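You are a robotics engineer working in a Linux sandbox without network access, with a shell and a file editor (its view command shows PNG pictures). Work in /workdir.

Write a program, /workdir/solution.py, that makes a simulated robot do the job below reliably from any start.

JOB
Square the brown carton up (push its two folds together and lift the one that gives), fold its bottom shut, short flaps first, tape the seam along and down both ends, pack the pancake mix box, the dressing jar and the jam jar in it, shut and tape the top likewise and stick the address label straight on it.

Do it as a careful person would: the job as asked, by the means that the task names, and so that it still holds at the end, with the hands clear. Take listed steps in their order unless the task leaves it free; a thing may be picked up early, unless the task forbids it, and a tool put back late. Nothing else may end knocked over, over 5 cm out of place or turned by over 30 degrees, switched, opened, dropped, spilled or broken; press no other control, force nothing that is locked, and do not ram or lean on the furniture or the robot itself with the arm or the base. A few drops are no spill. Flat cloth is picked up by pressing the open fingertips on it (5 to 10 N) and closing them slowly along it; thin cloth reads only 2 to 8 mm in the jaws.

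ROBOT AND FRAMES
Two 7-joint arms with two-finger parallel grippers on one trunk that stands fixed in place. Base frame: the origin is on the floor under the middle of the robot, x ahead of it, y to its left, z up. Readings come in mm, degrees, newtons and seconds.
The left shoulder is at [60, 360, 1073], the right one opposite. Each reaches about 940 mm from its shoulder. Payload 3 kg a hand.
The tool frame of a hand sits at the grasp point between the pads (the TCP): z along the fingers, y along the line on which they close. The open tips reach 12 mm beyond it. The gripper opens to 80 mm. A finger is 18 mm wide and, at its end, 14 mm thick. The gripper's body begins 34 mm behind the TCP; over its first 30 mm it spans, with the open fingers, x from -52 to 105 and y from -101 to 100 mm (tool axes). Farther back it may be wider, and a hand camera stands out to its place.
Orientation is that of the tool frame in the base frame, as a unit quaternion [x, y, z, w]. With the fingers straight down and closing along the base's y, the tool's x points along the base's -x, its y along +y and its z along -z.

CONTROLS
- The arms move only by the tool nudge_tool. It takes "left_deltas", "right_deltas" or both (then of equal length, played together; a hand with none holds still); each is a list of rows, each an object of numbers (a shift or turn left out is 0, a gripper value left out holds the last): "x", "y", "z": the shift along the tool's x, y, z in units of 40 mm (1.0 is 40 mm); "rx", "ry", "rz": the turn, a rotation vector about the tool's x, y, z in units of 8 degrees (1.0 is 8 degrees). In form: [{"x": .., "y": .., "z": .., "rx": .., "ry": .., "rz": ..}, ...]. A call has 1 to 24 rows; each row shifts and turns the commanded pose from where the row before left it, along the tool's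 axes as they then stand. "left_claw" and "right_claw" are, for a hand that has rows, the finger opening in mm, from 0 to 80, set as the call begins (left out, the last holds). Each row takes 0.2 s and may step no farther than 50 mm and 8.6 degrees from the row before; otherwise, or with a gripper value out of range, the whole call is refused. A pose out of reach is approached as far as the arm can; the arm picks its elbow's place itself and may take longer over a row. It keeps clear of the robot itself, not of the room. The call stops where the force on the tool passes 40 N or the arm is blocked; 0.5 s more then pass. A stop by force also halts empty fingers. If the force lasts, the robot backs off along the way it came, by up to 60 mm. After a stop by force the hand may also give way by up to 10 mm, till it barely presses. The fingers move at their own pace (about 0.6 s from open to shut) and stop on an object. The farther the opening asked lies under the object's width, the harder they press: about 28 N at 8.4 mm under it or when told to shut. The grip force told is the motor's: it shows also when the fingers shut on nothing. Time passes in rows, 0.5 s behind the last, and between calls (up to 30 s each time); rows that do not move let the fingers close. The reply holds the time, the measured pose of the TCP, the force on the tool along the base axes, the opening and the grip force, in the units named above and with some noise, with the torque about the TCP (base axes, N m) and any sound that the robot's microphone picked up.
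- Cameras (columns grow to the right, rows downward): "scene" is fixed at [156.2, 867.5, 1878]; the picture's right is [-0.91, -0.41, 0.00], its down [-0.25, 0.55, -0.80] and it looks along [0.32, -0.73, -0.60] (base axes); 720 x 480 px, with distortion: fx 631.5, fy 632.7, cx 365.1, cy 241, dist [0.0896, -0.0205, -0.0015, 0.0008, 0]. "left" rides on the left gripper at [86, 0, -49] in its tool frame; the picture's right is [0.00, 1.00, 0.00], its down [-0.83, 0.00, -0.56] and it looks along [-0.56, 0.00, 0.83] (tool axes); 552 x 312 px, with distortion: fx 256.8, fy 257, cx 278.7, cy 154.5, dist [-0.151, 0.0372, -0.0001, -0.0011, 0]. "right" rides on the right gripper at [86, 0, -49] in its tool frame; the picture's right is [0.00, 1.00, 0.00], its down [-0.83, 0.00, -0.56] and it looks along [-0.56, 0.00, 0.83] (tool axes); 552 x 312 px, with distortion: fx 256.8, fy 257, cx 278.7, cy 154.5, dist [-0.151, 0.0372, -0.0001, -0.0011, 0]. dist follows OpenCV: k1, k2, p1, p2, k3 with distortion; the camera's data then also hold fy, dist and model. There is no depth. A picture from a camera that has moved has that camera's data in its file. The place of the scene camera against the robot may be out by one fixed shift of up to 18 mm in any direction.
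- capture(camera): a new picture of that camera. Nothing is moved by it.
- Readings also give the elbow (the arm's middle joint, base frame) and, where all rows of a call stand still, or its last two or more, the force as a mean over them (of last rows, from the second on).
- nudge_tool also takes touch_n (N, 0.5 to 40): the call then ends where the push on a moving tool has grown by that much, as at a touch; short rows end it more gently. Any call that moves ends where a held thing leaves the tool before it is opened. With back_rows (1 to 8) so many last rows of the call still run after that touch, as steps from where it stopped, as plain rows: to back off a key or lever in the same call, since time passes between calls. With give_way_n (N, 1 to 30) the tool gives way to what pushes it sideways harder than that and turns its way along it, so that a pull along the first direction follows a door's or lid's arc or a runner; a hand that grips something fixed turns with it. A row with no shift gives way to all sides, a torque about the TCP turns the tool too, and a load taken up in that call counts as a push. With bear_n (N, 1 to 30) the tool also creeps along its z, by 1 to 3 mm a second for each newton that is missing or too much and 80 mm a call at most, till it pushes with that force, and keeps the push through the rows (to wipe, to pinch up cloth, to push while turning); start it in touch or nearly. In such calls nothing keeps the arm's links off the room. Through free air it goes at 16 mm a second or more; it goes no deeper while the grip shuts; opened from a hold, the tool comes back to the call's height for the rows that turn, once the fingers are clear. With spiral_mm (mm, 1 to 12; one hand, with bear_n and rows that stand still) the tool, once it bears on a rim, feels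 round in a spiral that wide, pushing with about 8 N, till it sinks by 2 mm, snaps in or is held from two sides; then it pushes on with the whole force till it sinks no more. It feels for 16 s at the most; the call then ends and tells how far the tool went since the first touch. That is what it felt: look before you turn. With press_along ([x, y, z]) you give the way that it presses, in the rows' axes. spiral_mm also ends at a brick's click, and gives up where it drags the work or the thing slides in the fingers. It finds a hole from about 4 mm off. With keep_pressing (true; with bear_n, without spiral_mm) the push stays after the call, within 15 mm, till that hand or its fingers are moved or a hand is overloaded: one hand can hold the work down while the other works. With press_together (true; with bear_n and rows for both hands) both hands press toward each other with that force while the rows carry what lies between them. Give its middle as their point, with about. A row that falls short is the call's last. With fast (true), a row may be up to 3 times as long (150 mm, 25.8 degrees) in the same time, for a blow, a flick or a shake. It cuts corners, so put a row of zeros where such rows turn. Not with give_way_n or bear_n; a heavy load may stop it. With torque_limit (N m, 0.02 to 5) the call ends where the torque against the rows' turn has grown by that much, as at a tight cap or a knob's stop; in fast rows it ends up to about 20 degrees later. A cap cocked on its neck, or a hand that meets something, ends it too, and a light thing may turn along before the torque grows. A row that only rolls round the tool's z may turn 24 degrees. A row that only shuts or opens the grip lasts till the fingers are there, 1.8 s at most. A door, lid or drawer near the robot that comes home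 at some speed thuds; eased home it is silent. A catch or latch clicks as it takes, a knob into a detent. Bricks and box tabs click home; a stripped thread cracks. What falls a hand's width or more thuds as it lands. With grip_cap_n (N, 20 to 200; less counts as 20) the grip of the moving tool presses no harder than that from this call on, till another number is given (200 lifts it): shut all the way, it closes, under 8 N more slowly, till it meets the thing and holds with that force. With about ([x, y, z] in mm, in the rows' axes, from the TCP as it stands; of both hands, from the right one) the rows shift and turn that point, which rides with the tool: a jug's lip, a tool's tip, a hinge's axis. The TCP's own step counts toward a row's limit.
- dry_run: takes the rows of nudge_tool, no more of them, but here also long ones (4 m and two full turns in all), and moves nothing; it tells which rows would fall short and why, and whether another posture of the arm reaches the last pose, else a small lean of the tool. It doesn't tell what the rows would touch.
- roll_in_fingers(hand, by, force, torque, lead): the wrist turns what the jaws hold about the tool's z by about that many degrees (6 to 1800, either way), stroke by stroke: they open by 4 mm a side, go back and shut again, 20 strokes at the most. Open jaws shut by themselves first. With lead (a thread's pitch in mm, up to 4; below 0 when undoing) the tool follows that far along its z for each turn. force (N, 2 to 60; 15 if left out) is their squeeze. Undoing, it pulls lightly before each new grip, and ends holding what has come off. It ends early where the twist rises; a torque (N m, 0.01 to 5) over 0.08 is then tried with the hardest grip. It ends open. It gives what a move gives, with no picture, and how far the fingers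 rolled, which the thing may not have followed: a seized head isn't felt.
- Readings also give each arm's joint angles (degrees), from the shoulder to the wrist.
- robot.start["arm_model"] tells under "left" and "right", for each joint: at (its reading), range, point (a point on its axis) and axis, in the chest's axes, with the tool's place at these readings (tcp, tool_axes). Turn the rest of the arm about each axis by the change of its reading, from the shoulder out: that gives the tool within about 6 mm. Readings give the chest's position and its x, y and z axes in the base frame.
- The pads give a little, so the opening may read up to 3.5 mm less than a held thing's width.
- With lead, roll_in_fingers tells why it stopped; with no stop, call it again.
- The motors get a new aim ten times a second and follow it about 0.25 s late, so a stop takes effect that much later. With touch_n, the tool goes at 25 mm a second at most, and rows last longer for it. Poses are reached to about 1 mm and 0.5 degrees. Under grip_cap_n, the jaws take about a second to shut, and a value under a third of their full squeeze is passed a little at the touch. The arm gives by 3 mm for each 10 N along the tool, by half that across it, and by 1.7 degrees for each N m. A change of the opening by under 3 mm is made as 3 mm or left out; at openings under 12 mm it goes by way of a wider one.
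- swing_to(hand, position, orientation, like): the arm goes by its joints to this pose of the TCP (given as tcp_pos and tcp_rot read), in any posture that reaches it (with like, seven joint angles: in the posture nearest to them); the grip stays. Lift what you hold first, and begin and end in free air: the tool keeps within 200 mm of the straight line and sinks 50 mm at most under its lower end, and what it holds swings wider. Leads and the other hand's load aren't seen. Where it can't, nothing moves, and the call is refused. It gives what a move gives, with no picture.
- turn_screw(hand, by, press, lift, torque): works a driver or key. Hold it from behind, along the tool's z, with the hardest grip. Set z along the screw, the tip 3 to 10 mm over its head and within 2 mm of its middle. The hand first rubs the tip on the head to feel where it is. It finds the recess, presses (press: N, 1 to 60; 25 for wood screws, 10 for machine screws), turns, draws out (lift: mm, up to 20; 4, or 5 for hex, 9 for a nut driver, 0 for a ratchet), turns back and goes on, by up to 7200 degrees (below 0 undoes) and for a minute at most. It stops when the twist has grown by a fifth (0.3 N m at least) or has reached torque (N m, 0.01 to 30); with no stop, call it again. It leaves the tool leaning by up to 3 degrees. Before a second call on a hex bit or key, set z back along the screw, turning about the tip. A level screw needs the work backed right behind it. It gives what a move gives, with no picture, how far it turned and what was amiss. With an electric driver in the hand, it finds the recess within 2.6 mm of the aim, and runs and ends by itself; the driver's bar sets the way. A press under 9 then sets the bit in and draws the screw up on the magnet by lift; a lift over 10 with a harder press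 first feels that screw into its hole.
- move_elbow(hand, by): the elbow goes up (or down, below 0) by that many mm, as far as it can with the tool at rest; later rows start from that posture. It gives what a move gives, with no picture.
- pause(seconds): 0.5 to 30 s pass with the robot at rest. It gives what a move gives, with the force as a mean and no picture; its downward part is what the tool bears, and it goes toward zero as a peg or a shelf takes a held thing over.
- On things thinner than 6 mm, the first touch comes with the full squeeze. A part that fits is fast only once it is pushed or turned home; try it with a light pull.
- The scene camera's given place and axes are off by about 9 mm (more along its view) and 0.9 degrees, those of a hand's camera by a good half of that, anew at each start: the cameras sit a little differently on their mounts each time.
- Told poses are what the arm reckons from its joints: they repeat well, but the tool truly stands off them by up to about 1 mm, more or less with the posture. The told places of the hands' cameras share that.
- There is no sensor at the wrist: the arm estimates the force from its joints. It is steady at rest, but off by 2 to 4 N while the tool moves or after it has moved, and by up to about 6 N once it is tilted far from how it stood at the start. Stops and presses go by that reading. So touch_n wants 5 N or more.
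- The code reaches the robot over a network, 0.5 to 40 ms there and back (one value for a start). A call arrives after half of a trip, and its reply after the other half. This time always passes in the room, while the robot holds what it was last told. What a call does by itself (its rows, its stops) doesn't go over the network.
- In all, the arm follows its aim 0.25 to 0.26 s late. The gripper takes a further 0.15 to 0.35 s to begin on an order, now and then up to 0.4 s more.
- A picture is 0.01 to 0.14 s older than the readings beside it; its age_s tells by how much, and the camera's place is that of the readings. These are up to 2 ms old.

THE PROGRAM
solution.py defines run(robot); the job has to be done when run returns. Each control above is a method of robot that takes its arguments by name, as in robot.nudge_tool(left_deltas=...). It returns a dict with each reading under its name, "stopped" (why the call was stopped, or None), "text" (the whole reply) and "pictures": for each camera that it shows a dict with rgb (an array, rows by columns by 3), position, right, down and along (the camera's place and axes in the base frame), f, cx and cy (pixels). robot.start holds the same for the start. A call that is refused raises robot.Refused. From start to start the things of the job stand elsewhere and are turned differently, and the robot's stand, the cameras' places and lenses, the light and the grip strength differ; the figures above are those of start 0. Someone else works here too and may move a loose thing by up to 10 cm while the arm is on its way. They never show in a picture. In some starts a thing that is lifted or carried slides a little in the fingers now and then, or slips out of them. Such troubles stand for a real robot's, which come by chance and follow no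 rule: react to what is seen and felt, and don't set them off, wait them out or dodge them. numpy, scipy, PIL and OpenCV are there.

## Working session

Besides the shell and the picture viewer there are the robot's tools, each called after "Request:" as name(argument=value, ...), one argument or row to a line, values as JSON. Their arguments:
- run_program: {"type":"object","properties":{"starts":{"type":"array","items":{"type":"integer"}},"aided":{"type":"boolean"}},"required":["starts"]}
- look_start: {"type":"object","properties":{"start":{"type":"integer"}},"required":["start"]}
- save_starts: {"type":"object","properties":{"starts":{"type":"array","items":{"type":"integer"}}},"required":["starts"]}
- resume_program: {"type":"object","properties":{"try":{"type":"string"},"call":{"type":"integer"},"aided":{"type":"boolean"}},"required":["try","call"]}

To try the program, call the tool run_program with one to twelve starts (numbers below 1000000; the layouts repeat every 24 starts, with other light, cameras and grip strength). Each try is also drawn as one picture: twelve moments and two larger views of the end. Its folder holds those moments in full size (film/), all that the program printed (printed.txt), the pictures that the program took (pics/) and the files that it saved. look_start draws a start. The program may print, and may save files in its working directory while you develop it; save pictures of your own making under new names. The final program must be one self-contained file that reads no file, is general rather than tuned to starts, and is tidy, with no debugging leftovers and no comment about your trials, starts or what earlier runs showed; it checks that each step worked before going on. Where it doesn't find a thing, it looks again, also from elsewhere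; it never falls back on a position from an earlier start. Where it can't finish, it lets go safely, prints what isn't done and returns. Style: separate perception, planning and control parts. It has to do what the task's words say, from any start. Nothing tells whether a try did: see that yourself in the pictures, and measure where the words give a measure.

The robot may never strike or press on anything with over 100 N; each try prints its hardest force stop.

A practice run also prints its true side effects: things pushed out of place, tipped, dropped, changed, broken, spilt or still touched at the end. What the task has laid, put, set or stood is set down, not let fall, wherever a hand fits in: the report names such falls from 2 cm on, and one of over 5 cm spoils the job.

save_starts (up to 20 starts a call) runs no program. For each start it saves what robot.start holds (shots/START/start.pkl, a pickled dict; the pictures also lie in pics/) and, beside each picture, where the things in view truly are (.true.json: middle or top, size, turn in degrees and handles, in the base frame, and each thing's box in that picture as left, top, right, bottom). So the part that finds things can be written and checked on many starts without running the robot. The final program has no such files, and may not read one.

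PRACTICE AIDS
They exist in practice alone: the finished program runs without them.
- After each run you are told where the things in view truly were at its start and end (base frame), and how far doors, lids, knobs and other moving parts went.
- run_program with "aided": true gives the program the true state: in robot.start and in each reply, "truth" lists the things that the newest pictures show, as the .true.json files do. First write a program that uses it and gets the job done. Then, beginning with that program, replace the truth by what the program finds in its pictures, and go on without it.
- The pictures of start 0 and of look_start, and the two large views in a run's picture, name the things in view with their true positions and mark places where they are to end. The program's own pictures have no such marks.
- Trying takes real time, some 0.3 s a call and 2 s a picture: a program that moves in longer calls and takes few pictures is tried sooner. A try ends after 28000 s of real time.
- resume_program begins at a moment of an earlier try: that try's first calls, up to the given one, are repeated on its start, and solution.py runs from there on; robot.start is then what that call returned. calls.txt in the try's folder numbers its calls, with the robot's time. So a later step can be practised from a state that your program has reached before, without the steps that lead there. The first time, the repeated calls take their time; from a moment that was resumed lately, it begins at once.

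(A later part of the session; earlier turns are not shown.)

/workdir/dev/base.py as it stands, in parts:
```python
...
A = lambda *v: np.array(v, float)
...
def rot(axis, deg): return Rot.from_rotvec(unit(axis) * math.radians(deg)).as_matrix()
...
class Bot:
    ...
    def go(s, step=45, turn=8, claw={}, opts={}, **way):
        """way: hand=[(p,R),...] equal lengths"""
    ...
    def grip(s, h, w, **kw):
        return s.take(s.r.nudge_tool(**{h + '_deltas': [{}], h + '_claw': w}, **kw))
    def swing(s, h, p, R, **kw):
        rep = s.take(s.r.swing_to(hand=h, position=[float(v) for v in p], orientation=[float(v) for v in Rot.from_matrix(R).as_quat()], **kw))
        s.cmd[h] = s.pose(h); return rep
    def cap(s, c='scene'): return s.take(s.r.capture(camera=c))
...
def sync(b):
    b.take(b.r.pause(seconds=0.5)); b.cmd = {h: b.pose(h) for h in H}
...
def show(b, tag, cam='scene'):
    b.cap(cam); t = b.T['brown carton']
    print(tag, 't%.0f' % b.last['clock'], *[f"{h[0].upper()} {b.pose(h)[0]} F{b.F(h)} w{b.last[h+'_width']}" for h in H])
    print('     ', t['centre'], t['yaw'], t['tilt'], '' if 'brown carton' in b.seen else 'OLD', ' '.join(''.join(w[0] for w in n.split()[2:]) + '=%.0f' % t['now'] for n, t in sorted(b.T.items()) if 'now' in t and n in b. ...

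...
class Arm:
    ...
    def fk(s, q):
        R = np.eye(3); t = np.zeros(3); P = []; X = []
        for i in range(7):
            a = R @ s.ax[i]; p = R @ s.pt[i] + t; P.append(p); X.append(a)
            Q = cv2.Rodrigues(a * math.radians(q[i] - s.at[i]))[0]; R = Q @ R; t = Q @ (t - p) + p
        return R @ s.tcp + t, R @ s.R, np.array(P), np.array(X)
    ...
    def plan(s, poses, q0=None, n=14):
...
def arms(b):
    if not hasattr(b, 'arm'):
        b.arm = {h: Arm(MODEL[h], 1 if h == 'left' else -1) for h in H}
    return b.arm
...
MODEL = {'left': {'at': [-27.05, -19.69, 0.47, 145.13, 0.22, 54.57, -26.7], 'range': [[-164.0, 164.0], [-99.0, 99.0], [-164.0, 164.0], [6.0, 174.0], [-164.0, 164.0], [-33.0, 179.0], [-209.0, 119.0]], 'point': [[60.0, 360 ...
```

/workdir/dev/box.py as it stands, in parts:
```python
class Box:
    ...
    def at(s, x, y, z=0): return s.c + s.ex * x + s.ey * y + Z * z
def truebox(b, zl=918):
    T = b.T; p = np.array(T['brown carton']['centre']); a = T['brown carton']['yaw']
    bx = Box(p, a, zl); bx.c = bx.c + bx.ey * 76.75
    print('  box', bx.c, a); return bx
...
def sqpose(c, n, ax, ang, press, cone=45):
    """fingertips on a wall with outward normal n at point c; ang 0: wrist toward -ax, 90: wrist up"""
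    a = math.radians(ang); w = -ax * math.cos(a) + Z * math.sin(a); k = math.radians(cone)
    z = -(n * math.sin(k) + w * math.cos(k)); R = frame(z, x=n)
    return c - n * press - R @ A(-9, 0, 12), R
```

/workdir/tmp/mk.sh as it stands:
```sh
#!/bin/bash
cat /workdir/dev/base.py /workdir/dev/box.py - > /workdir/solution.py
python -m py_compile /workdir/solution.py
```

```bash
cd /workdir; ls; ls tmp dev; ls runs | tail -5
```

```text
__pycache__
dev
pics
runs
shots
solution.py
start0
tmp
dev:
base.py
box.py
cam.py
kin.py

tmp:
crop.py
fl.py
k1.py
m.png
m1.png
m2.png
mk.sh
mont.py
p.sh
sq.py
t.py
039_start11
040_start11
041_start11
042_start11
043_start11
```

```bash
cd /workdir; cat solution.py
```

```text
import math, time, json
import numpy as np
import cv2
from scipy.spatial.transform import Rotation as Rot
np.set_printoptions(precision=1, suppress=True, linewidth=200)
A = lambda *v: np.array(v, float)
def unit(v):
    v = np.asarray(v, float)
    return v / np.linalg.norm(v)

def frame(z, y=None, x=None):
    z = unit(z)
    if y is not None:
        y = np.asarray(y, float); y = unit(y - z * (y @ z)); x = np.cross(y, z)
    else:
        x = np.asarray(x, float); x = unit(x - z * (x @ z)); y = np.cross(z, x)
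    return np.column_stack([x, y, z])
def rot(axis, deg): return Rot.from_rotvec(unit(axis) * math.radians(deg)).as_matrix()
DOWN = frame([0, 0, -1], y=[0, 1, 0])
CAM_POS = np.array([86., 0, -49])
CAM_R = frame([-0.5638, 0, 0.8259], x=[0, 1, 0])
H = ('left', 'right')

class Bot:
    def __init__(s, robot):
        s.r = robot; s.ang = -1
        s.last = dict(robot.start)
        s.T = {t['name']: t for t in robot.start.get('truth', [])}
        s.cmd = {h: s.pose(h) for h in H}
    def pose(s, h):
        return np.array(s.last[h + '_tcp_pos'], float), Rot.from_quat(s.last[h + '_tcp_rot']).as_matrix()
    def F(s, h): return np.array(s.last[h + '_contact_force'])
    def take(s, rep):
        s.last.update(rep)
        for t in rep.get('truth', []):
            s.T[t['name']] = t
            if t['name'].endswith('wall'): s.ang = 180 - t['now'] if 'back' in t['name'] else t['now']
        if 'truth' in rep: s.seen = {t['name'] for t in rep['truth']}
        return rep
    def rows(s, p0, R0, path):
        out = []
        for p, R in path:
            d = R0.T @ (p - p0) / 40
            w = Rot.from_matrix(R0.T @ R).as_rotvec(degrees=True) / 8
            out.append(dict(x=d[0], y=d[1], z=d[2], rx=w[0], ry=w[1], rz=w[2]))
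            p0, R0 = p, R
        return [{k: float(v) for k, v in r.items()} for r in out]
    def go(s, step=45, turn=8, claw={}, opts={}, **way):
        """way: hand=[(p,R),...] equal lengths"""
        cur = {h: s.cmd[h] for h in way}; paths = {h: [] for h in way}; start = dict(cur)
        for k in range(len(next(iter(way.values())))):
            n = 1; seg = {}
            for h in way:
                p0, R0 = cur[h]; p1, R1 = way[h][k]
                p1 = p0 if p1 is None else np.asarray(p1, float); R1 = R0 if R1 is None else R1
                w = Rot.from_matrix(R0.T @ R1).as_rotvec()
                n = max(n, math.ceil(np.linalg.norm(p1 - p0) / step), math.ceil(np.degrees(np.linalg.norm(w)) / turn))
                seg[h] = p0, R0, p1, w; cur[h] = p1, R1
            for h, (p0, R0, p1, w) in seg.items():
                paths[h] += [(p0 + (p1 - p0) * i / n, R0 @ Rot.from_rotvec(w * i / n).as_matrix()) for i in range(1, n + 1)]
        N = len(paths[h])
        for i in range(0, N, 24):
            a = {h + '_deltas': s.rows(*(s.cmd[h] if i == 0 else paths[h][i - 1]), paths[h][i:i + 24]) for h in way}
            a.update({h + '_claw': v for h, v in claw.items()})
            rep = s.take(s.r.nudge_tool(**a, **opts))
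            if rep['stopped']: print('stopped', rep['stopped'][:400]); break
        for h in way:
            s.cmd[h] = s.pose(h) if rep['stopped'] or 'bear_n' in opts or np.linalg.norm(s.pose(h)[0] - cur[h][0]) > 14 else cur[h]
        s.err = {h: s.pose(h)[0] - cur[h][0] for h in way}
        for h in way:
            if np.linalg.norm(s.err[h]) > 14 and not rep['stopped']: print('  miss', h, s.err[h], s.last[h + '_joint angles'])
        snd = [l for l in rep['text'].split('\n') if not l.startswith(('left', 'right', 'chest', 'clock', 'stop'))]
        if snd: print('  TEXT', snd)
        return rep
    def move(s, h, p, R=None, claw=None, step=45, turn=8, **kw):
        return s.go(step, turn, {} if claw is None else {h: claw}, kw, **{h: [(p, R)]})
    def grip(s, h, w, **kw):
        return s.take(s.r.nudge_tool(**{h + '_deltas': [{}], h + '_claw': w}, **kw))
    def swing(s, h, p, R, **kw):
        rep = s.take(s.r.swing_to(hand=h, position=[float(v) for v in p], orientation=[float(v) for v in Rot.from_matrix(R).as_quat()], **kw))
        s.cmd[h] = s.pose(h); return rep
    def cap(s, c='scene'): return s.take(s.r.capture(camera=c))
    def look(s, h, eye, at, right):
        R = frame(np.asarray(at, float) - eye, x=right) @ CAM_R.T
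        s.move(h, np.asarray(eye, float) - R @ CAM_POS, R)
        return s.cap(h)
    def st(s, tag='', cam=None):
        if cam: s.cap(cam)
        print(tag, 't%.0f' % s.last['clock'], *[f"{h[0].upper()} {s.pose(h)[0]} F{s.F(h)} w{s.last[h+'_width']}" for h in H])
        if cam:
            c = s.T.get('brown carton', {})
            print('     ', c.get('centre'), c.get('yaw'), c.get('tilt'), '' if 'brown carton' in s.seen else 'OLD', 'ang%.1f' % s.ang, ' '.join(''.join(w[0] for w in n.split()[2:]) + '%.1f' % t['now'] for n, t in sorted(s.T.items()) if 'flap' in n and abs(t['now']) > 1 and n in s.seen))

def gun(b):
    t = b.T['red tape gun']; a = math.radians(t['yaw'])
    print('gun', t['centre'], t['yaw'], t['tilt'])
    return np.array(t['centre']), A(math.cos(a), math.sin(a), 0), A(-math.sin(a), math.cos(a), 0)
def gunpose(c, pitch, pull, up=A(0, 0, 1), sx=-1):
    a = math.radians(pitch); pull = unit(pull)
    u = -(math.cos(a) * pull + math.sin(a) * up); v = -math.sin(a) * pull + math.cos(a) * up
    return np.asarray(c, float) - 183.5 * u + 32 * v, frame(-np.cross(u, v), x=sx * u)
def sync(b):
    b.take(b.r.pause(seconds=0.5)); b.cmd = {h: b.pose(h) for h in H}
def parts(b):
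    print('      ', ' '.join(''.join(w[0] for w in n.split()[2:]) + '=%.1f' % t['now'] for n, t in sorted(b.T.items()) if 'now' in t and n in b.seen))
Z = A(0, 0, 1)
def lean(inw, deg):
    a = math.radians(deg)
    return frame(inw * math.sin(a) - Z * math.cos(a), x=inw * math.cos(a) + Z * math.sin(a))
up = lambda pr, d: (pr[0] + Z * d, pr[1])
def show(b, tag, cam='scene'):
    b.cap(cam); t = b.T['brown carton']
    print(tag, 't%.0f' % b.last['clock'], *[f"{h[0].upper()} {b.pose(h)[0]} F{b.F(h)} w{b.last[h+'_width']}" for h in H])
    print('     ', t['centre'], t['yaw'], t['tilt'], '' if 'brown carton' in b.seen else 'OLD', ' '.join(''.join(w[0] for w in n.split()[2:]) + '=%.0f' % t['now'] for n, t in sorted(b.T.items()) if 'now' in t and n in b.seen and abs(t['now']) > 0.5))

def rodr(a, t):
    K = np.array([[0, -a[2], a[1]], [a[2], 0, -a[0]], [-a[1], a[0], 0]])
    return np.eye(3) + math.sin(t) * K + (1 - math.cos(t)) * K @ K
def rotvec(R): return cv2.Rodrigues(R)[0].ravel()
def between(a, b, step=40, turn=10):
    w = rotvec(a[1].T @ b[1]); n = max(1, math.ceil(np.linalg.norm(b[0] - a[0]) / step), math.ceil(math.degrees(np.linalg.norm(w)) / turn))
    return [(a[0] + (b[0] - a[0]) * i / n, a[1] @ cv2.Rodrigues(w * i / n)[0]) for i in range(1, n + 1)]
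class Arm:
    def __init__(s, m, side):
        ch = A(0, 0, 1073); s.side = side
        s.at = np.array(m['at']); s.rng = np.array(m['range']); s.pt = np.array(m['point']) + ch
        s.ax = np.array(m['axis']); s.ax /= np.linalg.norm(s.ax, axis=1)[:, None]
        s.tcp = np.array(m['tcp']) + ch; s.R = np.array(m['tool_axes']).T
        s.mid = s.rng.mean(1); s.half = (s.rng[:, 1] - s.rng[:, 0]) / 2
    def fk(s, q):
        R = np.eye(3); t = np.zeros(3); P = []; X = []
        for i in range(7):
            a = R @ s.ax[i]; p = R @ s.pt[i] + t; P.append(p); X.append(a)
            Q = cv2.Rodrigues(a * math.radians(q[i] - s.at[i]))[0]; R = Q @ R; t = Q @ (t - p) + p
        return R @ s.tcp + t, R @ s.R, np.array(P), np.array(X)
    def ik(s, p, R, q, it=40):
        q = np.array(q, float)
        for k in range(it):
            x, Q, P, X = s.fk(q); e = np.r_[(p - x) / 300, rotvec(R @ Q.T)]
            if np.linalg.norm(e) < 2e-3 and k > 1: return q, True
            J = np.vstack([np.cross(X, x - P).T / 300, X.T]); Ji = J.T @ np.linalg.inv(J @ J.T + 1e-3 * np.eye(6))
            dq = np.degrees(Ji @ e) - (np.eye(7) - Ji @ J) @ (0.1 * s.half * ((q - s.mid) / s.half) ** 7)
            q = np.clip(q + dq * min(1, 15 / max(1e-9, np.abs(dq).max())), s.rng[:, 0] + 1, s.rng[:, 1] - 1)
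        return q, False
    def margin(s, q): return min((q - s.rng[:, 0]).min(), (s.rng[:, 1] - q).min())
    def track(s, q, poses):
        cur = s.fk(q)[:2]; m = s.margin(q); out = [q]
        for nxt in poses:
            for p, R in between(cur, nxt):
                q2, ok = s.ik(p, R, q, 15)
                if not ok or np.abs(q2 - q).max() > 45: return None, -1
                q = q2; m = min(m, s.margin(q))
            cur = nxt; out.append(q)
        return out, m
    def plan(s, poses, q0=None, n=14):
        rs = np.random.RandomState(0); found = []; best = None; p, R = poses[0]
        az = math.degrees(math.atan2(p[1] - 360 * s.side, p[0] - 60))
        for k in range(n):
            seed = q0 if k == 0 and q0 is not None else A(-az + rs.uniform(-30, 30), 40, rs.uniform(-50, 50), 100, rs.uniform(-130, 130), 50, rs.uniform(-190, 100))
            q, ok = s.ik(p, R, seed, 60)
            if not ok or any(np.abs(q - f).max() < 25 for f in found): continue
            found.append(q); qs, m = s.track(q, poses[1:])
            if qs is None: continue
            low = min(s.fk(x)[2][3][2] for x in qs)
            score = min(m, 25) + min(0, low - 1100) / 10 - (0 if q0 is None else np.abs(q - q0).max() / 30)
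            if best is None or score > best[0]: best = score, q, m
        return best
def arms(b):
    if not hasattr(b, 'arm'):
        b.arm = {h: Arm(MODEL[h], 1 if h == 'left' else -1) for h in H}
    return b.arm
def enter(b, h, poses, safe=1080, claw=None):
    """bring hand h to poses[0] in a posture from which all poses can be followed"""
    arm = arms(b)[h]; q = np.array(b.last[h + '_joint angles']); p, R = poses[0]; p0, R0 = b.cmd[h]
    poses = [(np.asarray(p, float), R) for p, R in poses]; p, R = poses[0]
    qs, m = arm.track(q, poses)
    if m > 10:
        b.move(h, p, R, claw=claw); return
    hi = (A(p[0], p[1], max(p[2], safe)), R)
    best = arm.plan([hi] + poses, q)
    print('  plan', h, best and (best[1].round(), round(best[2])))
    b.move(h, A(p0[0], p0[1], max(p0[2], safe)), claw=claw)
    b.swing(h, *hi, like=[float(v) for v in best[1]])
    print('  swung', b.last[h + '_joint angles'])
    b.move(h, p, R)
MODEL = {'left': {'at': [-27.05, -19.69, 0.47, 145.13, 0.22, 54.57, -26.7], 'range': [[-164.0, 164.0], [-99.0, 99.0], [-164.0, 164.0], [6.0, 174.0], [-164.0, 164.0], [-33.0, 179.0], [-209.0, 119.0]], 'point': [[60.0, 360.0, 0.0], [60.0, 360.0, 0.0], [-34.8, 311.6, 297.5], [34.7, 346.3, 325.3], [357.0, 508.2, 169.8], [357.0, 508.2, 169.8], [435.5, 547.8, 62.8]], 'axis': [[0.0, 0.0, -1.0], [-0.4548, 0.8906, 0.0], [0.3, 0.1532, -0.9415], [-0.4479, 0.8941, 0.0028], [-0.7277, -0.3663, 0.5799], [-0.4499, 0.8931, -0.0003], [0.0002, 0.0004, 1.0]], 'tcp': [435.5, 547.7, -37.2], 'tool_axes': [[-1.0, -0.0006, 0.0002], [-0.0006, 1.0, -0.0004], [-0.0002, -0.0004, -1.0]]}, 'right': {'at': [-2.8, -31.12, -0.53, 146.27, -0.31, 64.83, -3.13], 'range': [[-164.0, 164.0], [-99.0, 99.0], [-164.0, 164.0], [6.0, 174.0], [-164.0, 164.0], [-33.0, 179.0], [-209.0, 119.0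]], 'point': [[60.0, -360.0, 0.0], [60.0, -360.0, 0.0], [-103.1, -352.0, 270.5], [-32.6, -356.2, 313.2], [349.4, -377.5, 224.6], [349.4, -377.5, 224.6], [437.3, -382.3, 117.7]], 'axis': [[0.0, 0.0, 1.0], [0.0488, 0.9988, 0.0], [-0.5163, 0.0252, 0.8561], [0.0567, 0.9984, 0.0048], [0.9038, -0.0493, -0.425], [0.0544, 0.9985, -0.0001], [0.0004, -0.0001, -1.0]], 'tcp': [437.4, -382.3, 17.7], 'tool_axes': [[-1.0, -0.0002, -0.0004], [-0.0002, 1.0, -0.0001], [0.0004, -0.0001, -1.0]]}}

class Box:
    def __init__(s, c, yaw, zl):
        a = math.radians(yaw); s.ex = A(math.cos(a), math.sin(a), 0); s.ey = A(-math.sin(a), math.cos(a), 0); s.c = A(c[0], c[1], zl)
    def at(s, x, y, z=0): return s.c + s.ex * x + s.ey * y + Z * z
def truebox(b, zl=918):
    T = b.T; p = np.array(T['brown carton']['centre']); a = T['brown carton']['yaw']
    bx = Box(p, a, zl); bx.c = bx.c + bx.ey * 76.75
    print('  box', bx.c, a); return bx
def flapedge(hinge, inw, a):
    f = math.radians(a); n = -inw * math.cos(f) + Z * math.sin(f); d = inw * math.sin(f) + Z * math.cos(f)
    return hinge + d * 76 + n * 3.5
def shortpose(bx, end, a, press, lam=28, lat=15):
    R = lean(bx.ey, lam); inw = -end * bx.ex; hinge = bx.at(end * 105, lat, -4.5)
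    e = flapedge(hinge, inw, a) - inw * 6
    if a > 90:
        e = flapedge(hinge, inw, 90) - inw * 6; e[2] -= 56 * math.tan(math.radians(a - 90))
    return e - Z * press - R @ A(-9, 0, 12), R
def longpose(bx, side, a, press, x=-70, out=30, back=5):
    inw = -side * bx.ey; hinge = bx.at(x, side * 75, 0)
    z = unit(-Z + inw * math.tan(math.radians(out)) + bx.ex * math.tan(math.radians(back)))
    R = frame(z, x=-bx.ex)
    return flapedge(hinge, inw, a) - Z * press - R @ A(9, 0, 12), R
def dry(b, h, poses):
    rep = b.r.dry_run(**{h + '_deltas': b.rows(*b.cmd[h], poses)})
    return rep['text'].replace('\n', ' | ')[:420]
def seampose(bx, x, z, lam=25, az=35):
    d = rot(Z, -az) @ bx.ex
    R = frame(d * math.sin(math.radians(lam)) - Z * math.cos(math.radians(lam)), x=-d)
    return bx.at(x, 0, z) - R @ A(9, 0, 12), R
def rollpose(bx, x, z, pitch):
    p, R = gunpose(bx.at(x, 0, z), pitch, -bx.ex); return p - R[:, 2] * 2, R
def split(R):
    """swing (rotation vector from straight down) and twist about the tool's z"""
    z = R[:, 2]; ax = np.cross(-Z, z); n = np.linalg.norm(ax)
    sw = ax / n * math.atan2(n, -z[2]) if n > 1e-9 else np.zeros(3)
    T = DOWN.T @ cv2.Rodrigues(-sw)[0] @ R
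    return sw, math.degrees(math.atan2(T[1, 0], T[0, 0]))
def join(sw, tw): return cv2.Rodrigues(np.asarray(sw, float))[0] @ DOWN @ rot(Z, tw)
def travel(b, h, poses, via=(), claw=None, step=45, turn=8):
    arm = arms(b)[h]; q = np.array(b.last[h + '_joint angles']); p0, R0 = b.cmd[h]; p1, R1 = poses[0]
    (s0, t0), (s1, t1) = split(R0), split(R1); best = None
    pts = [p0] + [np.asarray(v, float) for v in via] + [np.asarray(p1, float)]
    for k in (0, -1, 1):
        dt = (t1 - t0 + 180) % 360 - 180 + 360 * k
        if abs(dt) > 335: continue
        path = []
        for i in range(1, len(pts)):
            turning = i == min(2, len(pts) - 1); n = max(1, math.ceil(abs(dt) / 30), 4) if turning else 1
            for j in range(1, n + 1):
                f = j / n if turning else float(i > 2)
                path.append((pts[i - 1] + (pts[i] - pts[i - 1]) * j / n, join(s0 + (s1 - s0) * f, t0 + dt * f)))
        qs, m = arm.track(q, path + list(poses[1:]))
        if qs is not None and (best is None or min(m, 20) - abs(dt) / 100 > best[0]): best = min(m, 20) - abs(dt) / 100, path, dt, m, qs[-1]
    if best is None: raise RuntimeError('no way')
    print('  travel', h, round(best[2]), round(best[3]))
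    return b.go(step, turn, {} if claw is None else {h: claw}, **{h: best[1]})
def sidepose(bx, x, z, lat=52, lam=45):
    R = frame(-bx.ey * math.sin(math.radians(lam)) - Z * math.cos(math.radians(lam)), x=bx.ey)
    return bx.at(x, lat, z) - R @ A(9, 0, 12), R
def sqpose(c, n, ax, ang, press, cone=45):
    """fingertips on a wall with outward normal n at point c; ang 0: wrist toward -ax, 90: wrist up"""
    a = math.radians(ang); w = -ax * math.cos(a) + Z * math.sin(a); k = math.radians(cone)
    z = -(n * math.sin(k) + w * math.cos(k)); R = frame(z, x=n)
    return c - n * press - R @ A(-9, 0, 12), R
def run(robot):
    b = Bot(robot); sync(b); b.cap()
    bx = truebox(b); G = lambda *a: rollpose(bx, *a)
    b.move('right', *G(-135, -55, 55), step=5)
    for x in (-127, -125, -123, -121):
        rep = b.move('right', *G(x, -55, 55), step=2); print(x, b.F('right'))
        if 'snap' in rep['text']: break
    b.move('right', *G(-160, -50, 55), step=5)
    p, R = b.cmd['left']; b.move('left', p + [0, 30, 60]); b.move('left', [500, 100, 1100])
    Rg = frame([0, 0, -1], x=-rot(Z, 95)[:, 0]); pg = A(841.5, -518, 769)
    travel(b, 'right', [(pg + [0, 0, 150], Rg), (pg, Rg)], via=[[500, -480, 1100], [720, -560, 1050]], step=25, turn=6)
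    b.move('right', pg + [0, 0, 8], step=15); b.move('right', pg, step=2); b.st('down'); b.grip('right', 50); b.move('right', pg + [0, 0, 120], claw=44)
    travel(b, 'right', [(A(720, -540, 1000), frame([0.2, 0, -1], x=[-1, 0, 0]))]); b.cap('right')
    g, u, v = gun(b)
    hub = g + 37.5 * u + 12.5 * v; hub[2] = 793; goal = A(904.5, -568.5, 793)
    R = frame([math.sin(0.5), -0.1, -math.cos(0.5)], x=[-1, 0.2, 0]); tip = R @ [9, 0, 12]
    b.move('right', hub - tip + [0, 0, 30], R); b.move('right', hub - tip + [0, 0, -7], R, step=3)
    b.move('right', goal - tip + [0, 0, -6], R, step=4); b.move('right', goal - tip + [-40, 0, 100], R)
    b.move('right', [700, -520, 1020]); b.cap('right'); gun(b); b.cap()
    bx = truebox(b); c = bx.at(0, 0, -40); ex, ey = bx.ex, bx.ey
    def both(c, ex, ang, press):
        ey = np.cross(Z, ex)
        return dict(left=[sqpose(c + ey * 78.5, ey, ex, ang, press)], right=[sqpose(c - ey * 78.5, -ey, ex, ang, press)])
    for h, side in (('left', 1), ('right', -1)):
        travel(b, h, [up(both(c, ex, 0, -30)[h][0], 40), both(c, ex, 0, 0)[h][0], up(both(c, ex, 45, 0)[h][0], 50), both(c, ex, 90, 0)[h][0]], via=[c + ey * side * 170 - ex * 60 + Z * 170], claw=40)
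    b.go(step=10, **both(c, ex, 0, -4)); b.go(step=2, **both(c, ex, 0, 4)); show(b, 'squeezed'); print(b.last['left_joint angles'], b.last['right_joint angles'], b.last['left_elbow'])
    X = A(1, 0, 0)
    for ang, cc, e in [(0, c + Z * 20, ex), (15, A(640, -240, 925), ex), (45, A(680, -280, 925), X), (75, A(700, -290, 885), X), (90, A(700, -290, 860), X), (90, A(700, -290, 848), X)]:
        b.go(step=8, turn=3, **both(cc, e, ang, 4)); show(b, 'turn %d' % ang)
```

Request:
resume_program(
  try="042_start11",
  call=324,
  aided=true,
)

```text
start 11: the program crashed; ended at 457 s after 27 calls; force stops 0; side effects: none; picture: runs/044_start11/film.png
truly, at the start (base frame, mm): brown carton middle [707.0, -255.0, 742.0], turned -90.0 degrees; pancake mix box middle [578.0, 11.0, 761.0], turned 94.0 degrees; brown carton inside top [662.0, -255.0, 818.0], turned -90.0 degrees; dressing jar middle [779.0, -50.0, 772.0], turned 37.0 degrees; jam jar middle [723.0, 80.0, 772.0], turned -146.0 degrees; address label middle [687.0, -615.0, 815.0], turned -90.0 degrees; brown carton back bottom flap middle [618.0, -405.0, 751.0], turned to 0.0 degrees (shut 90.0, open 0.0); brown carton right bottom flap middle [622.0, -435.0, 744.0], turned to -0.0 degrees (shut 90.0, open 0.0); brown carton front bottom flap middle [618.0, -255.0, 742.0], turned to 0.0 degrees (shut 90.0, open 0.0); brown carton left bottom flap middle [622.0, -225.0, 748.0], turned to 0.0 degrees (shut 90.0, open 0.0); brown carton back wall middle [707.0, -405.0, 751.0], turned to 178.0 degrees (shut 90.0, open 0.0); brown carton right wall middle [707.0, -435.0, 744.0], turned to 2.0 degrees (shut 90.0, open 0.0); brown carton left wall middle [707.0, -225.0, 748.0], turned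 to 2.0 degrees (shut 90.0, open 0.0)
truly, at the end (base frame, mm): brown carton middle [633.0, -279.0, 866.0], turned 7.0 degrees; pancake mix box middle [578.0, 11.0, 761.0], turned 94.0 degrees; brown carton inside top [623.0, -203.0, 911.0], turned 7.0 degrees; jam jar middle [723.0, 80.0, 772.0], turned -146.0 degrees; address label middle [687.0, -615.0, 815.0], turned -90.0 degrees; label feeder middle [713.0, -615.0, 777.0], turned -90.0 degrees; brown carton front bottom flap middle [628.0, -242.0, 917.0], turned to 90.1 degrees (shut 90.0, open 0.0); red tape gun middle [920.0, -597.0, 769.0], turned 97.0 degrees; brown carton back bottom flap middle [618.0, -165.0, 917.0], turned to 90.3 degrees (shut 90.0, open 0.0); brown carton back wall middle [613.0, -127.0, 866.0], turned to 90.2 degrees (shut 90.0, open 0.0); brown carton front top flap middle [633.0, -279.0, 778.0], turned to 0.7 degrees (shut 90.0, open 0.0); brown carton left bottom flap middle [555.0, -212.0, 913.0], turned to 90.0 degrees (shut 90.0, open 0.0); brown carton left wall middle [517.0, -217.0, 866.0], turned to 89.8 degrees (shut 90.0, open 0.0); brown carton back top flap middle [613.0, -128.0, 778.0], turned to 2.0 degrees (shut 90.0, open 0.0); brown carton left top flap middle [517.0, -217.0, 782.0], turned to 0.0 degrees (shut 90.0, open 0.0)
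truly, parts that move: brown carton back bottom flap turns from 90 (shut) to 0 (open) degrees: 0 at the start, 0 to 90.3 on the way, 90.3 at the end; brown carton right bottom flap turns from 90 (shut) to 0 (open) degrees: -0 at the start, -0 to 90 on the way, 90 at the end; brown carton front bottom flap turns from 90 (shut) to 0 (open) degrees: 0 at the start, 0 to 90.3 on the way, 90.1 at the end; brown carton left bottom flap turns from 90 (shut) to 0 (open) degrees: 0 at the start, 0 to 90 on the way, 90 at the end; brown carton back wall turns from 90 (shut) to 0 (open) degrees: 178 at the start, 90.2 to 178 on the way, 90.2 at the end; brown carton right wall turns from 90 (shut) to 0 (open) degrees: 2 at the start, 2 to 89.8 on the way, 89.8 at the end; brown carton left wall turns from 90 (shut) to 0 (open) degrees: 2 at the start, 2 to 89.8 on the way, 89.8 at the end; brown carton back top flap turns from 90 (shut) to 0 (open) degrees: 0.1 at the start, -0.3 to 2 on the way, 2 at the end
  box [ 624.6 -207.8  918. ] 7.0
-127 [-1.5 -1.1  1.8]
-125 [-0.9 -0.9  1.7]
-123 [-0.7 -0.7  1.8]
  TEXT ['heard: snap']
-121 [-1.2 -0.7  1.4]
  travel right -143 20
down t432 L [ 499.3   97.8 1093.2] F[ 0.1  0.1 -2.1] w40.0 R [ 843.  -517.8  770.5] F[-0.6 -1.7  3.2] w21.9
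  travel right 95 36
gun [823.0, -476.0, 769.0] 95.0 0
gun [920.0, -597.0, 769.0] 97.0 0
  box [ 623.6 -202.8  918. ] 7.0
Traceback (most recent call last):
  File "solution.py", line 276, in run
    travel(b, h, [up(both(c, ex, 0, -30)[h][0], 40), both(c, ex, 0, 0)[h][0], up(both(c, ex, 45, 0)[h][0], 50), both(c, ex, 90, 0)[h][0]], via=[c + ey * side * 170 - ex * 60 + Z * 170], claw=40)
    ~~~~~~^^^^^^^^^^^^^^^^^^^^^^^^^^^^^^^^^^^^^^^^^^^^^^^^^^^^^^^^^^^^^^^^^^^^^^^^^^^^^^^^^^^^^^^^^^^^^^^^^^^^^^^^^^^^^^^^^^^^^^^^^^^^^^^^^^^^^^^^^^^^^^^^^^^^^^^^^^^^^^^^^^^^^^^^^^^^^^^^^^^^^^^^
  File "solution.py", line 241, in travel
    if best is None: raise RuntimeError('no way')
                     ^^^^^^^^^^^^^^^^^^^^^^^^^^^^
RuntimeError: no way
```

```bash
cd /workdir
cat tmp/k1.py | head -30; tail -3 runs/044_start11/calls.txt | cut -c1-200; nproc
cat > tmp/k2.py <<'EOF'
import sys; sys.path.insert(0,'/workdir')
exec(open('/workdir/dev/base.py').read()); exec(open('/workdir/dev/box.py').read())
arm={h:Arm(MODEL[h],1 if h=='left' else -1) for h in H}
ex=A(1,0,0);ey=A(0,1,0)
for cx,cy in [(625,-203),(680,-250),(680,-320)]:
  for cone in (45,60):
    for a0 in (0,20,35):
      out=[]
      for h,side in (('left',1),('right',-1)):
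        P=[sqpose(A(cx,cy+side*78.5,z),ey*side,ex,a,4,cone) for a,z in [(a0,850),(a0+22,890),(a0+45,900),(a0+67,890),(a0+90,850)]]
        r=arm[h].plan(P,n=10)
        out.append('%s %s'%(h[0], r and (r[1].round(), round(r[2]), round(arm[h].fk(r[1])[2][3][2]))))
      print(cx,cy,cone,a0,*out)
EOF
python3 tmp/k2.py
```

```text
exec(open('dev/base.py').read()); exec(open('dev/box.py').read())
arm = Arm(MODEL['right'], -1)
def sols(p, R, n=40):
    rs = np.random.RandomState(1); out = []
    for k in range(n):
        q, ok = arm.ik(p, R, A(rs.uniform(-60, 60), 40, rs.uniform(-70, 70), 100, rs.uniform(-150, 150), rs.uniform(0, 140), rs.uniform(-190, 100)), 80)
        if ok and not any(np.abs(q - f).max() < 30 for f in out): out.append(q)
    return out
for c, yaw in [((616, -208), 5), ((650, -250), 0), ((650, -250), -15), ((650, -250), -30)]:
  for sx in (-1, 1):
    bx = Box(c, yaw, 918)
    def G(x, z, pitch):
        return gunpose(bx.at(x, 0, z), pitch, -bx.ex, sx=sx)
    path = [G(140, -45, 100), G(121, -45, 100), G(121, 12, 95), G(0, 14, 70), G(-108, 14, 45), G(-121, 0, 15), G(-121, -50, 15), G(-121, -50, 45)]
    print(c, yaw, sx)
    for q in sols(*path[0]):
        qs, m = arm.track(q, path[1:])
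        if qs and m > 3: print('    ', q.round(), qs[-2].round(), round(m), 'elbow z', round(min(arm.fk(x)[2][3][2] for x in qs)))
349 456.7 s nudge_tool
350 456.8 s capture
351 456.8 s capture
2
625 -203 45 0 l None r (array([ -73.,   97.,   52.,  117.,  -98.,  -31., -105.]), 2, 986)
625 -203 45 20 l None r (array([  64.,   63.,  -65.,  139.,  152.,  101., -208.]), 1, 1187)
625 -203 45 35 l (array([  84.,   56.,  -49.,  103.,  158.,   41., -190.]), 6, 1203) r (array([ -77.,   79.,   66.,  140.,   -8.,  -11., -152.]), 20, 1102)
625 -203 60 0 l None r None
625 -203 60 20 l (array([  79.,   59.,  -47.,  107.,  163.,   66., -207.]), 1, 1190) r (array([  55.,   69.,  -65.,  131.,  145.,  118., -208.]), 1, 1151)
625 -203 60 35 l (array([  65.,   48.,  -32.,  104.,  146.,   55., -200.]), 9, 1232) r (array([ -80.,   82.,   69.,  132.,   11.,   13., -172.]), 17, 1090)
680 -250 45 0 l None r None
680 -250 45 20 l None r (array([  51.,   63.,  -62.,  127.,  146.,  100., -208.]), 1, 1182)
680 -250 45 35 l (array([  68.,   59.,  -35.,   82.,  151.,   29., -191.]), 13, 1176) r (array([ -76.,   79.,   68.,  128.,   -2.,   -1., -157.]), 20, 1102)
680 -250 60 0 l None r None
680 -250 60 20 l (array([  68.,   63.,  -40.,   88.,  159.,   56., -206.]), 3, 1159) r (array([  41.,   68.,  -61.,  118.,  138.,  115., -208.]), 1, 1155)
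680 -250 60 35 l (array([  55.,   56.,  -24.,   84.,  141.,   46., -195.]), 14, 1187) r (array([ -75.,   79.,   68.,  119.,   16.,   23., -173.]), 20, 1104)
680 -320 45 0 l None r None
680 -320 45 20 l None r (array([  42.,   67.,  -64.,  124.,  144.,  107., -207.]), 2, 1161)
680 -320 45 35 l None r (array([ -82.,   76.,   68.,  125.,    8.,    9., -166.]), 23, 1120)
680 -320 60 0 l None r None
680 -320 60 20 l (array([  67.,   70.,  -38.,   71.,  161.,   45., -204.]), 3, 1122) r (array([ -85.,   91.,   70.,  116.,    1.,   30., -181.]), 8, 1040)
680 -320 60 35 l None r (array([ -77.,   72.,   64.,  114.,   24.,   34., -179.]), 27, 1136)
```

```bash
cd /workdir; cat >> dev/box.py <<'EOF'
def enter2(b, h, poses, hi, claw=None):
    """swing to the free pose hi in a posture from which poses can be followed"""
    arm = arms(b)[h]; q = np.array(b.last[h + '_joint angles'])
    best = arm.plan([hi] + list(poses), q, n=20)
    print('  plan', h, best and (best[1].round(), round(best[2])))
    if claw is not None: b.grip(h, claw)
    b.swing(h, *hi, like=[float(v) for v in best[1]])
    print('  swung', b.last[h + '_joint angles'])
EOF
tmp/mk.sh <<'EOF'
def run(robot):
    b = Bot(robot); sync(b); b.cap()
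    bx = truebox(b); c = bx.at(0, 0, -52); ex, ey = bx.ex, bx.ey
    def both(c, ex, ang, press):
        ey = np.cross(Z, ex)
        return dict(left=[sqpose(c + ey * 78.5, ey, ex, ang + 35, press)], right=[sqpose(c - ey * 78.5, -ey, ex, ang + 35, press)])
    X = rot(Z, -10)[:, 0]
    seq = [(0, c + Z * 15, ex), (15, A(640, -240, 905), ex), (45, A(670, -250, 920), X), (75, A(680, -250, 890), X), (90, A(680, -250, 860), X), (90, A(680, -250, 848), X)]
    for h, side in (('right', -1), ('left', 1)):
        p, R = both(c, ex, 0, -60)[h][0]
        enter2(b, h, [(p, R), both(c, ex, 0, 0)[h][0]] + [both(cc, e, a, 0)[h][0] for a, cc, e in seq], (p + Z * 120, R), claw=40)
    b.go(step=20, **both(c + Z * 20, ex, 0, -30))
    b.go(step=10, **both(c, ex, 0, -4)); b.go(step=2, **both(c, ex, 0, 4)); show(b, 'squeezed'); print(b.last['left_joint angles'], b.last['right_joint angles'], b.last['left_elbow'])
    for ang, cc, e in seq:
        b.go(step=8, turn=3, **both(cc, e, ang, 4))
        if ang in (15, 45, 90): show(b, 'turn %d' % ang)
    print(b.last['left_joint angles'], b.last['right_joint angles'])
    c = A(680, -250, 848)
    b.go(step=3, **both(c, X, 90, -15)); show(b, 'off')
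    b.go(step=10, turn=6, **both(c, X, 45, -15)); b.go(step=10, turn=6, **both(c, X, 0, -15))
    c = c - X * 15
    b.go(step=5, **both(c, X, 0, -4)); b.go(step=2, **both(c, X, 0, 4)); show(b, 'squeezed')
    for ang, z in [(0, 860), (20, 880), (45, 875), (70, 845), (90, 820), (90, 811)]:
        b.go(step=8, turn=3, **both(A(670, -250, z), X, ang, 4))
        if ang in (45, 90): show(b, 'turn %d' % ang)
    b.go(step=3, **both(A(670, -250, 811), X, 90, -15)); show(b, 'off')
EOF
```

```text
(no output)
```

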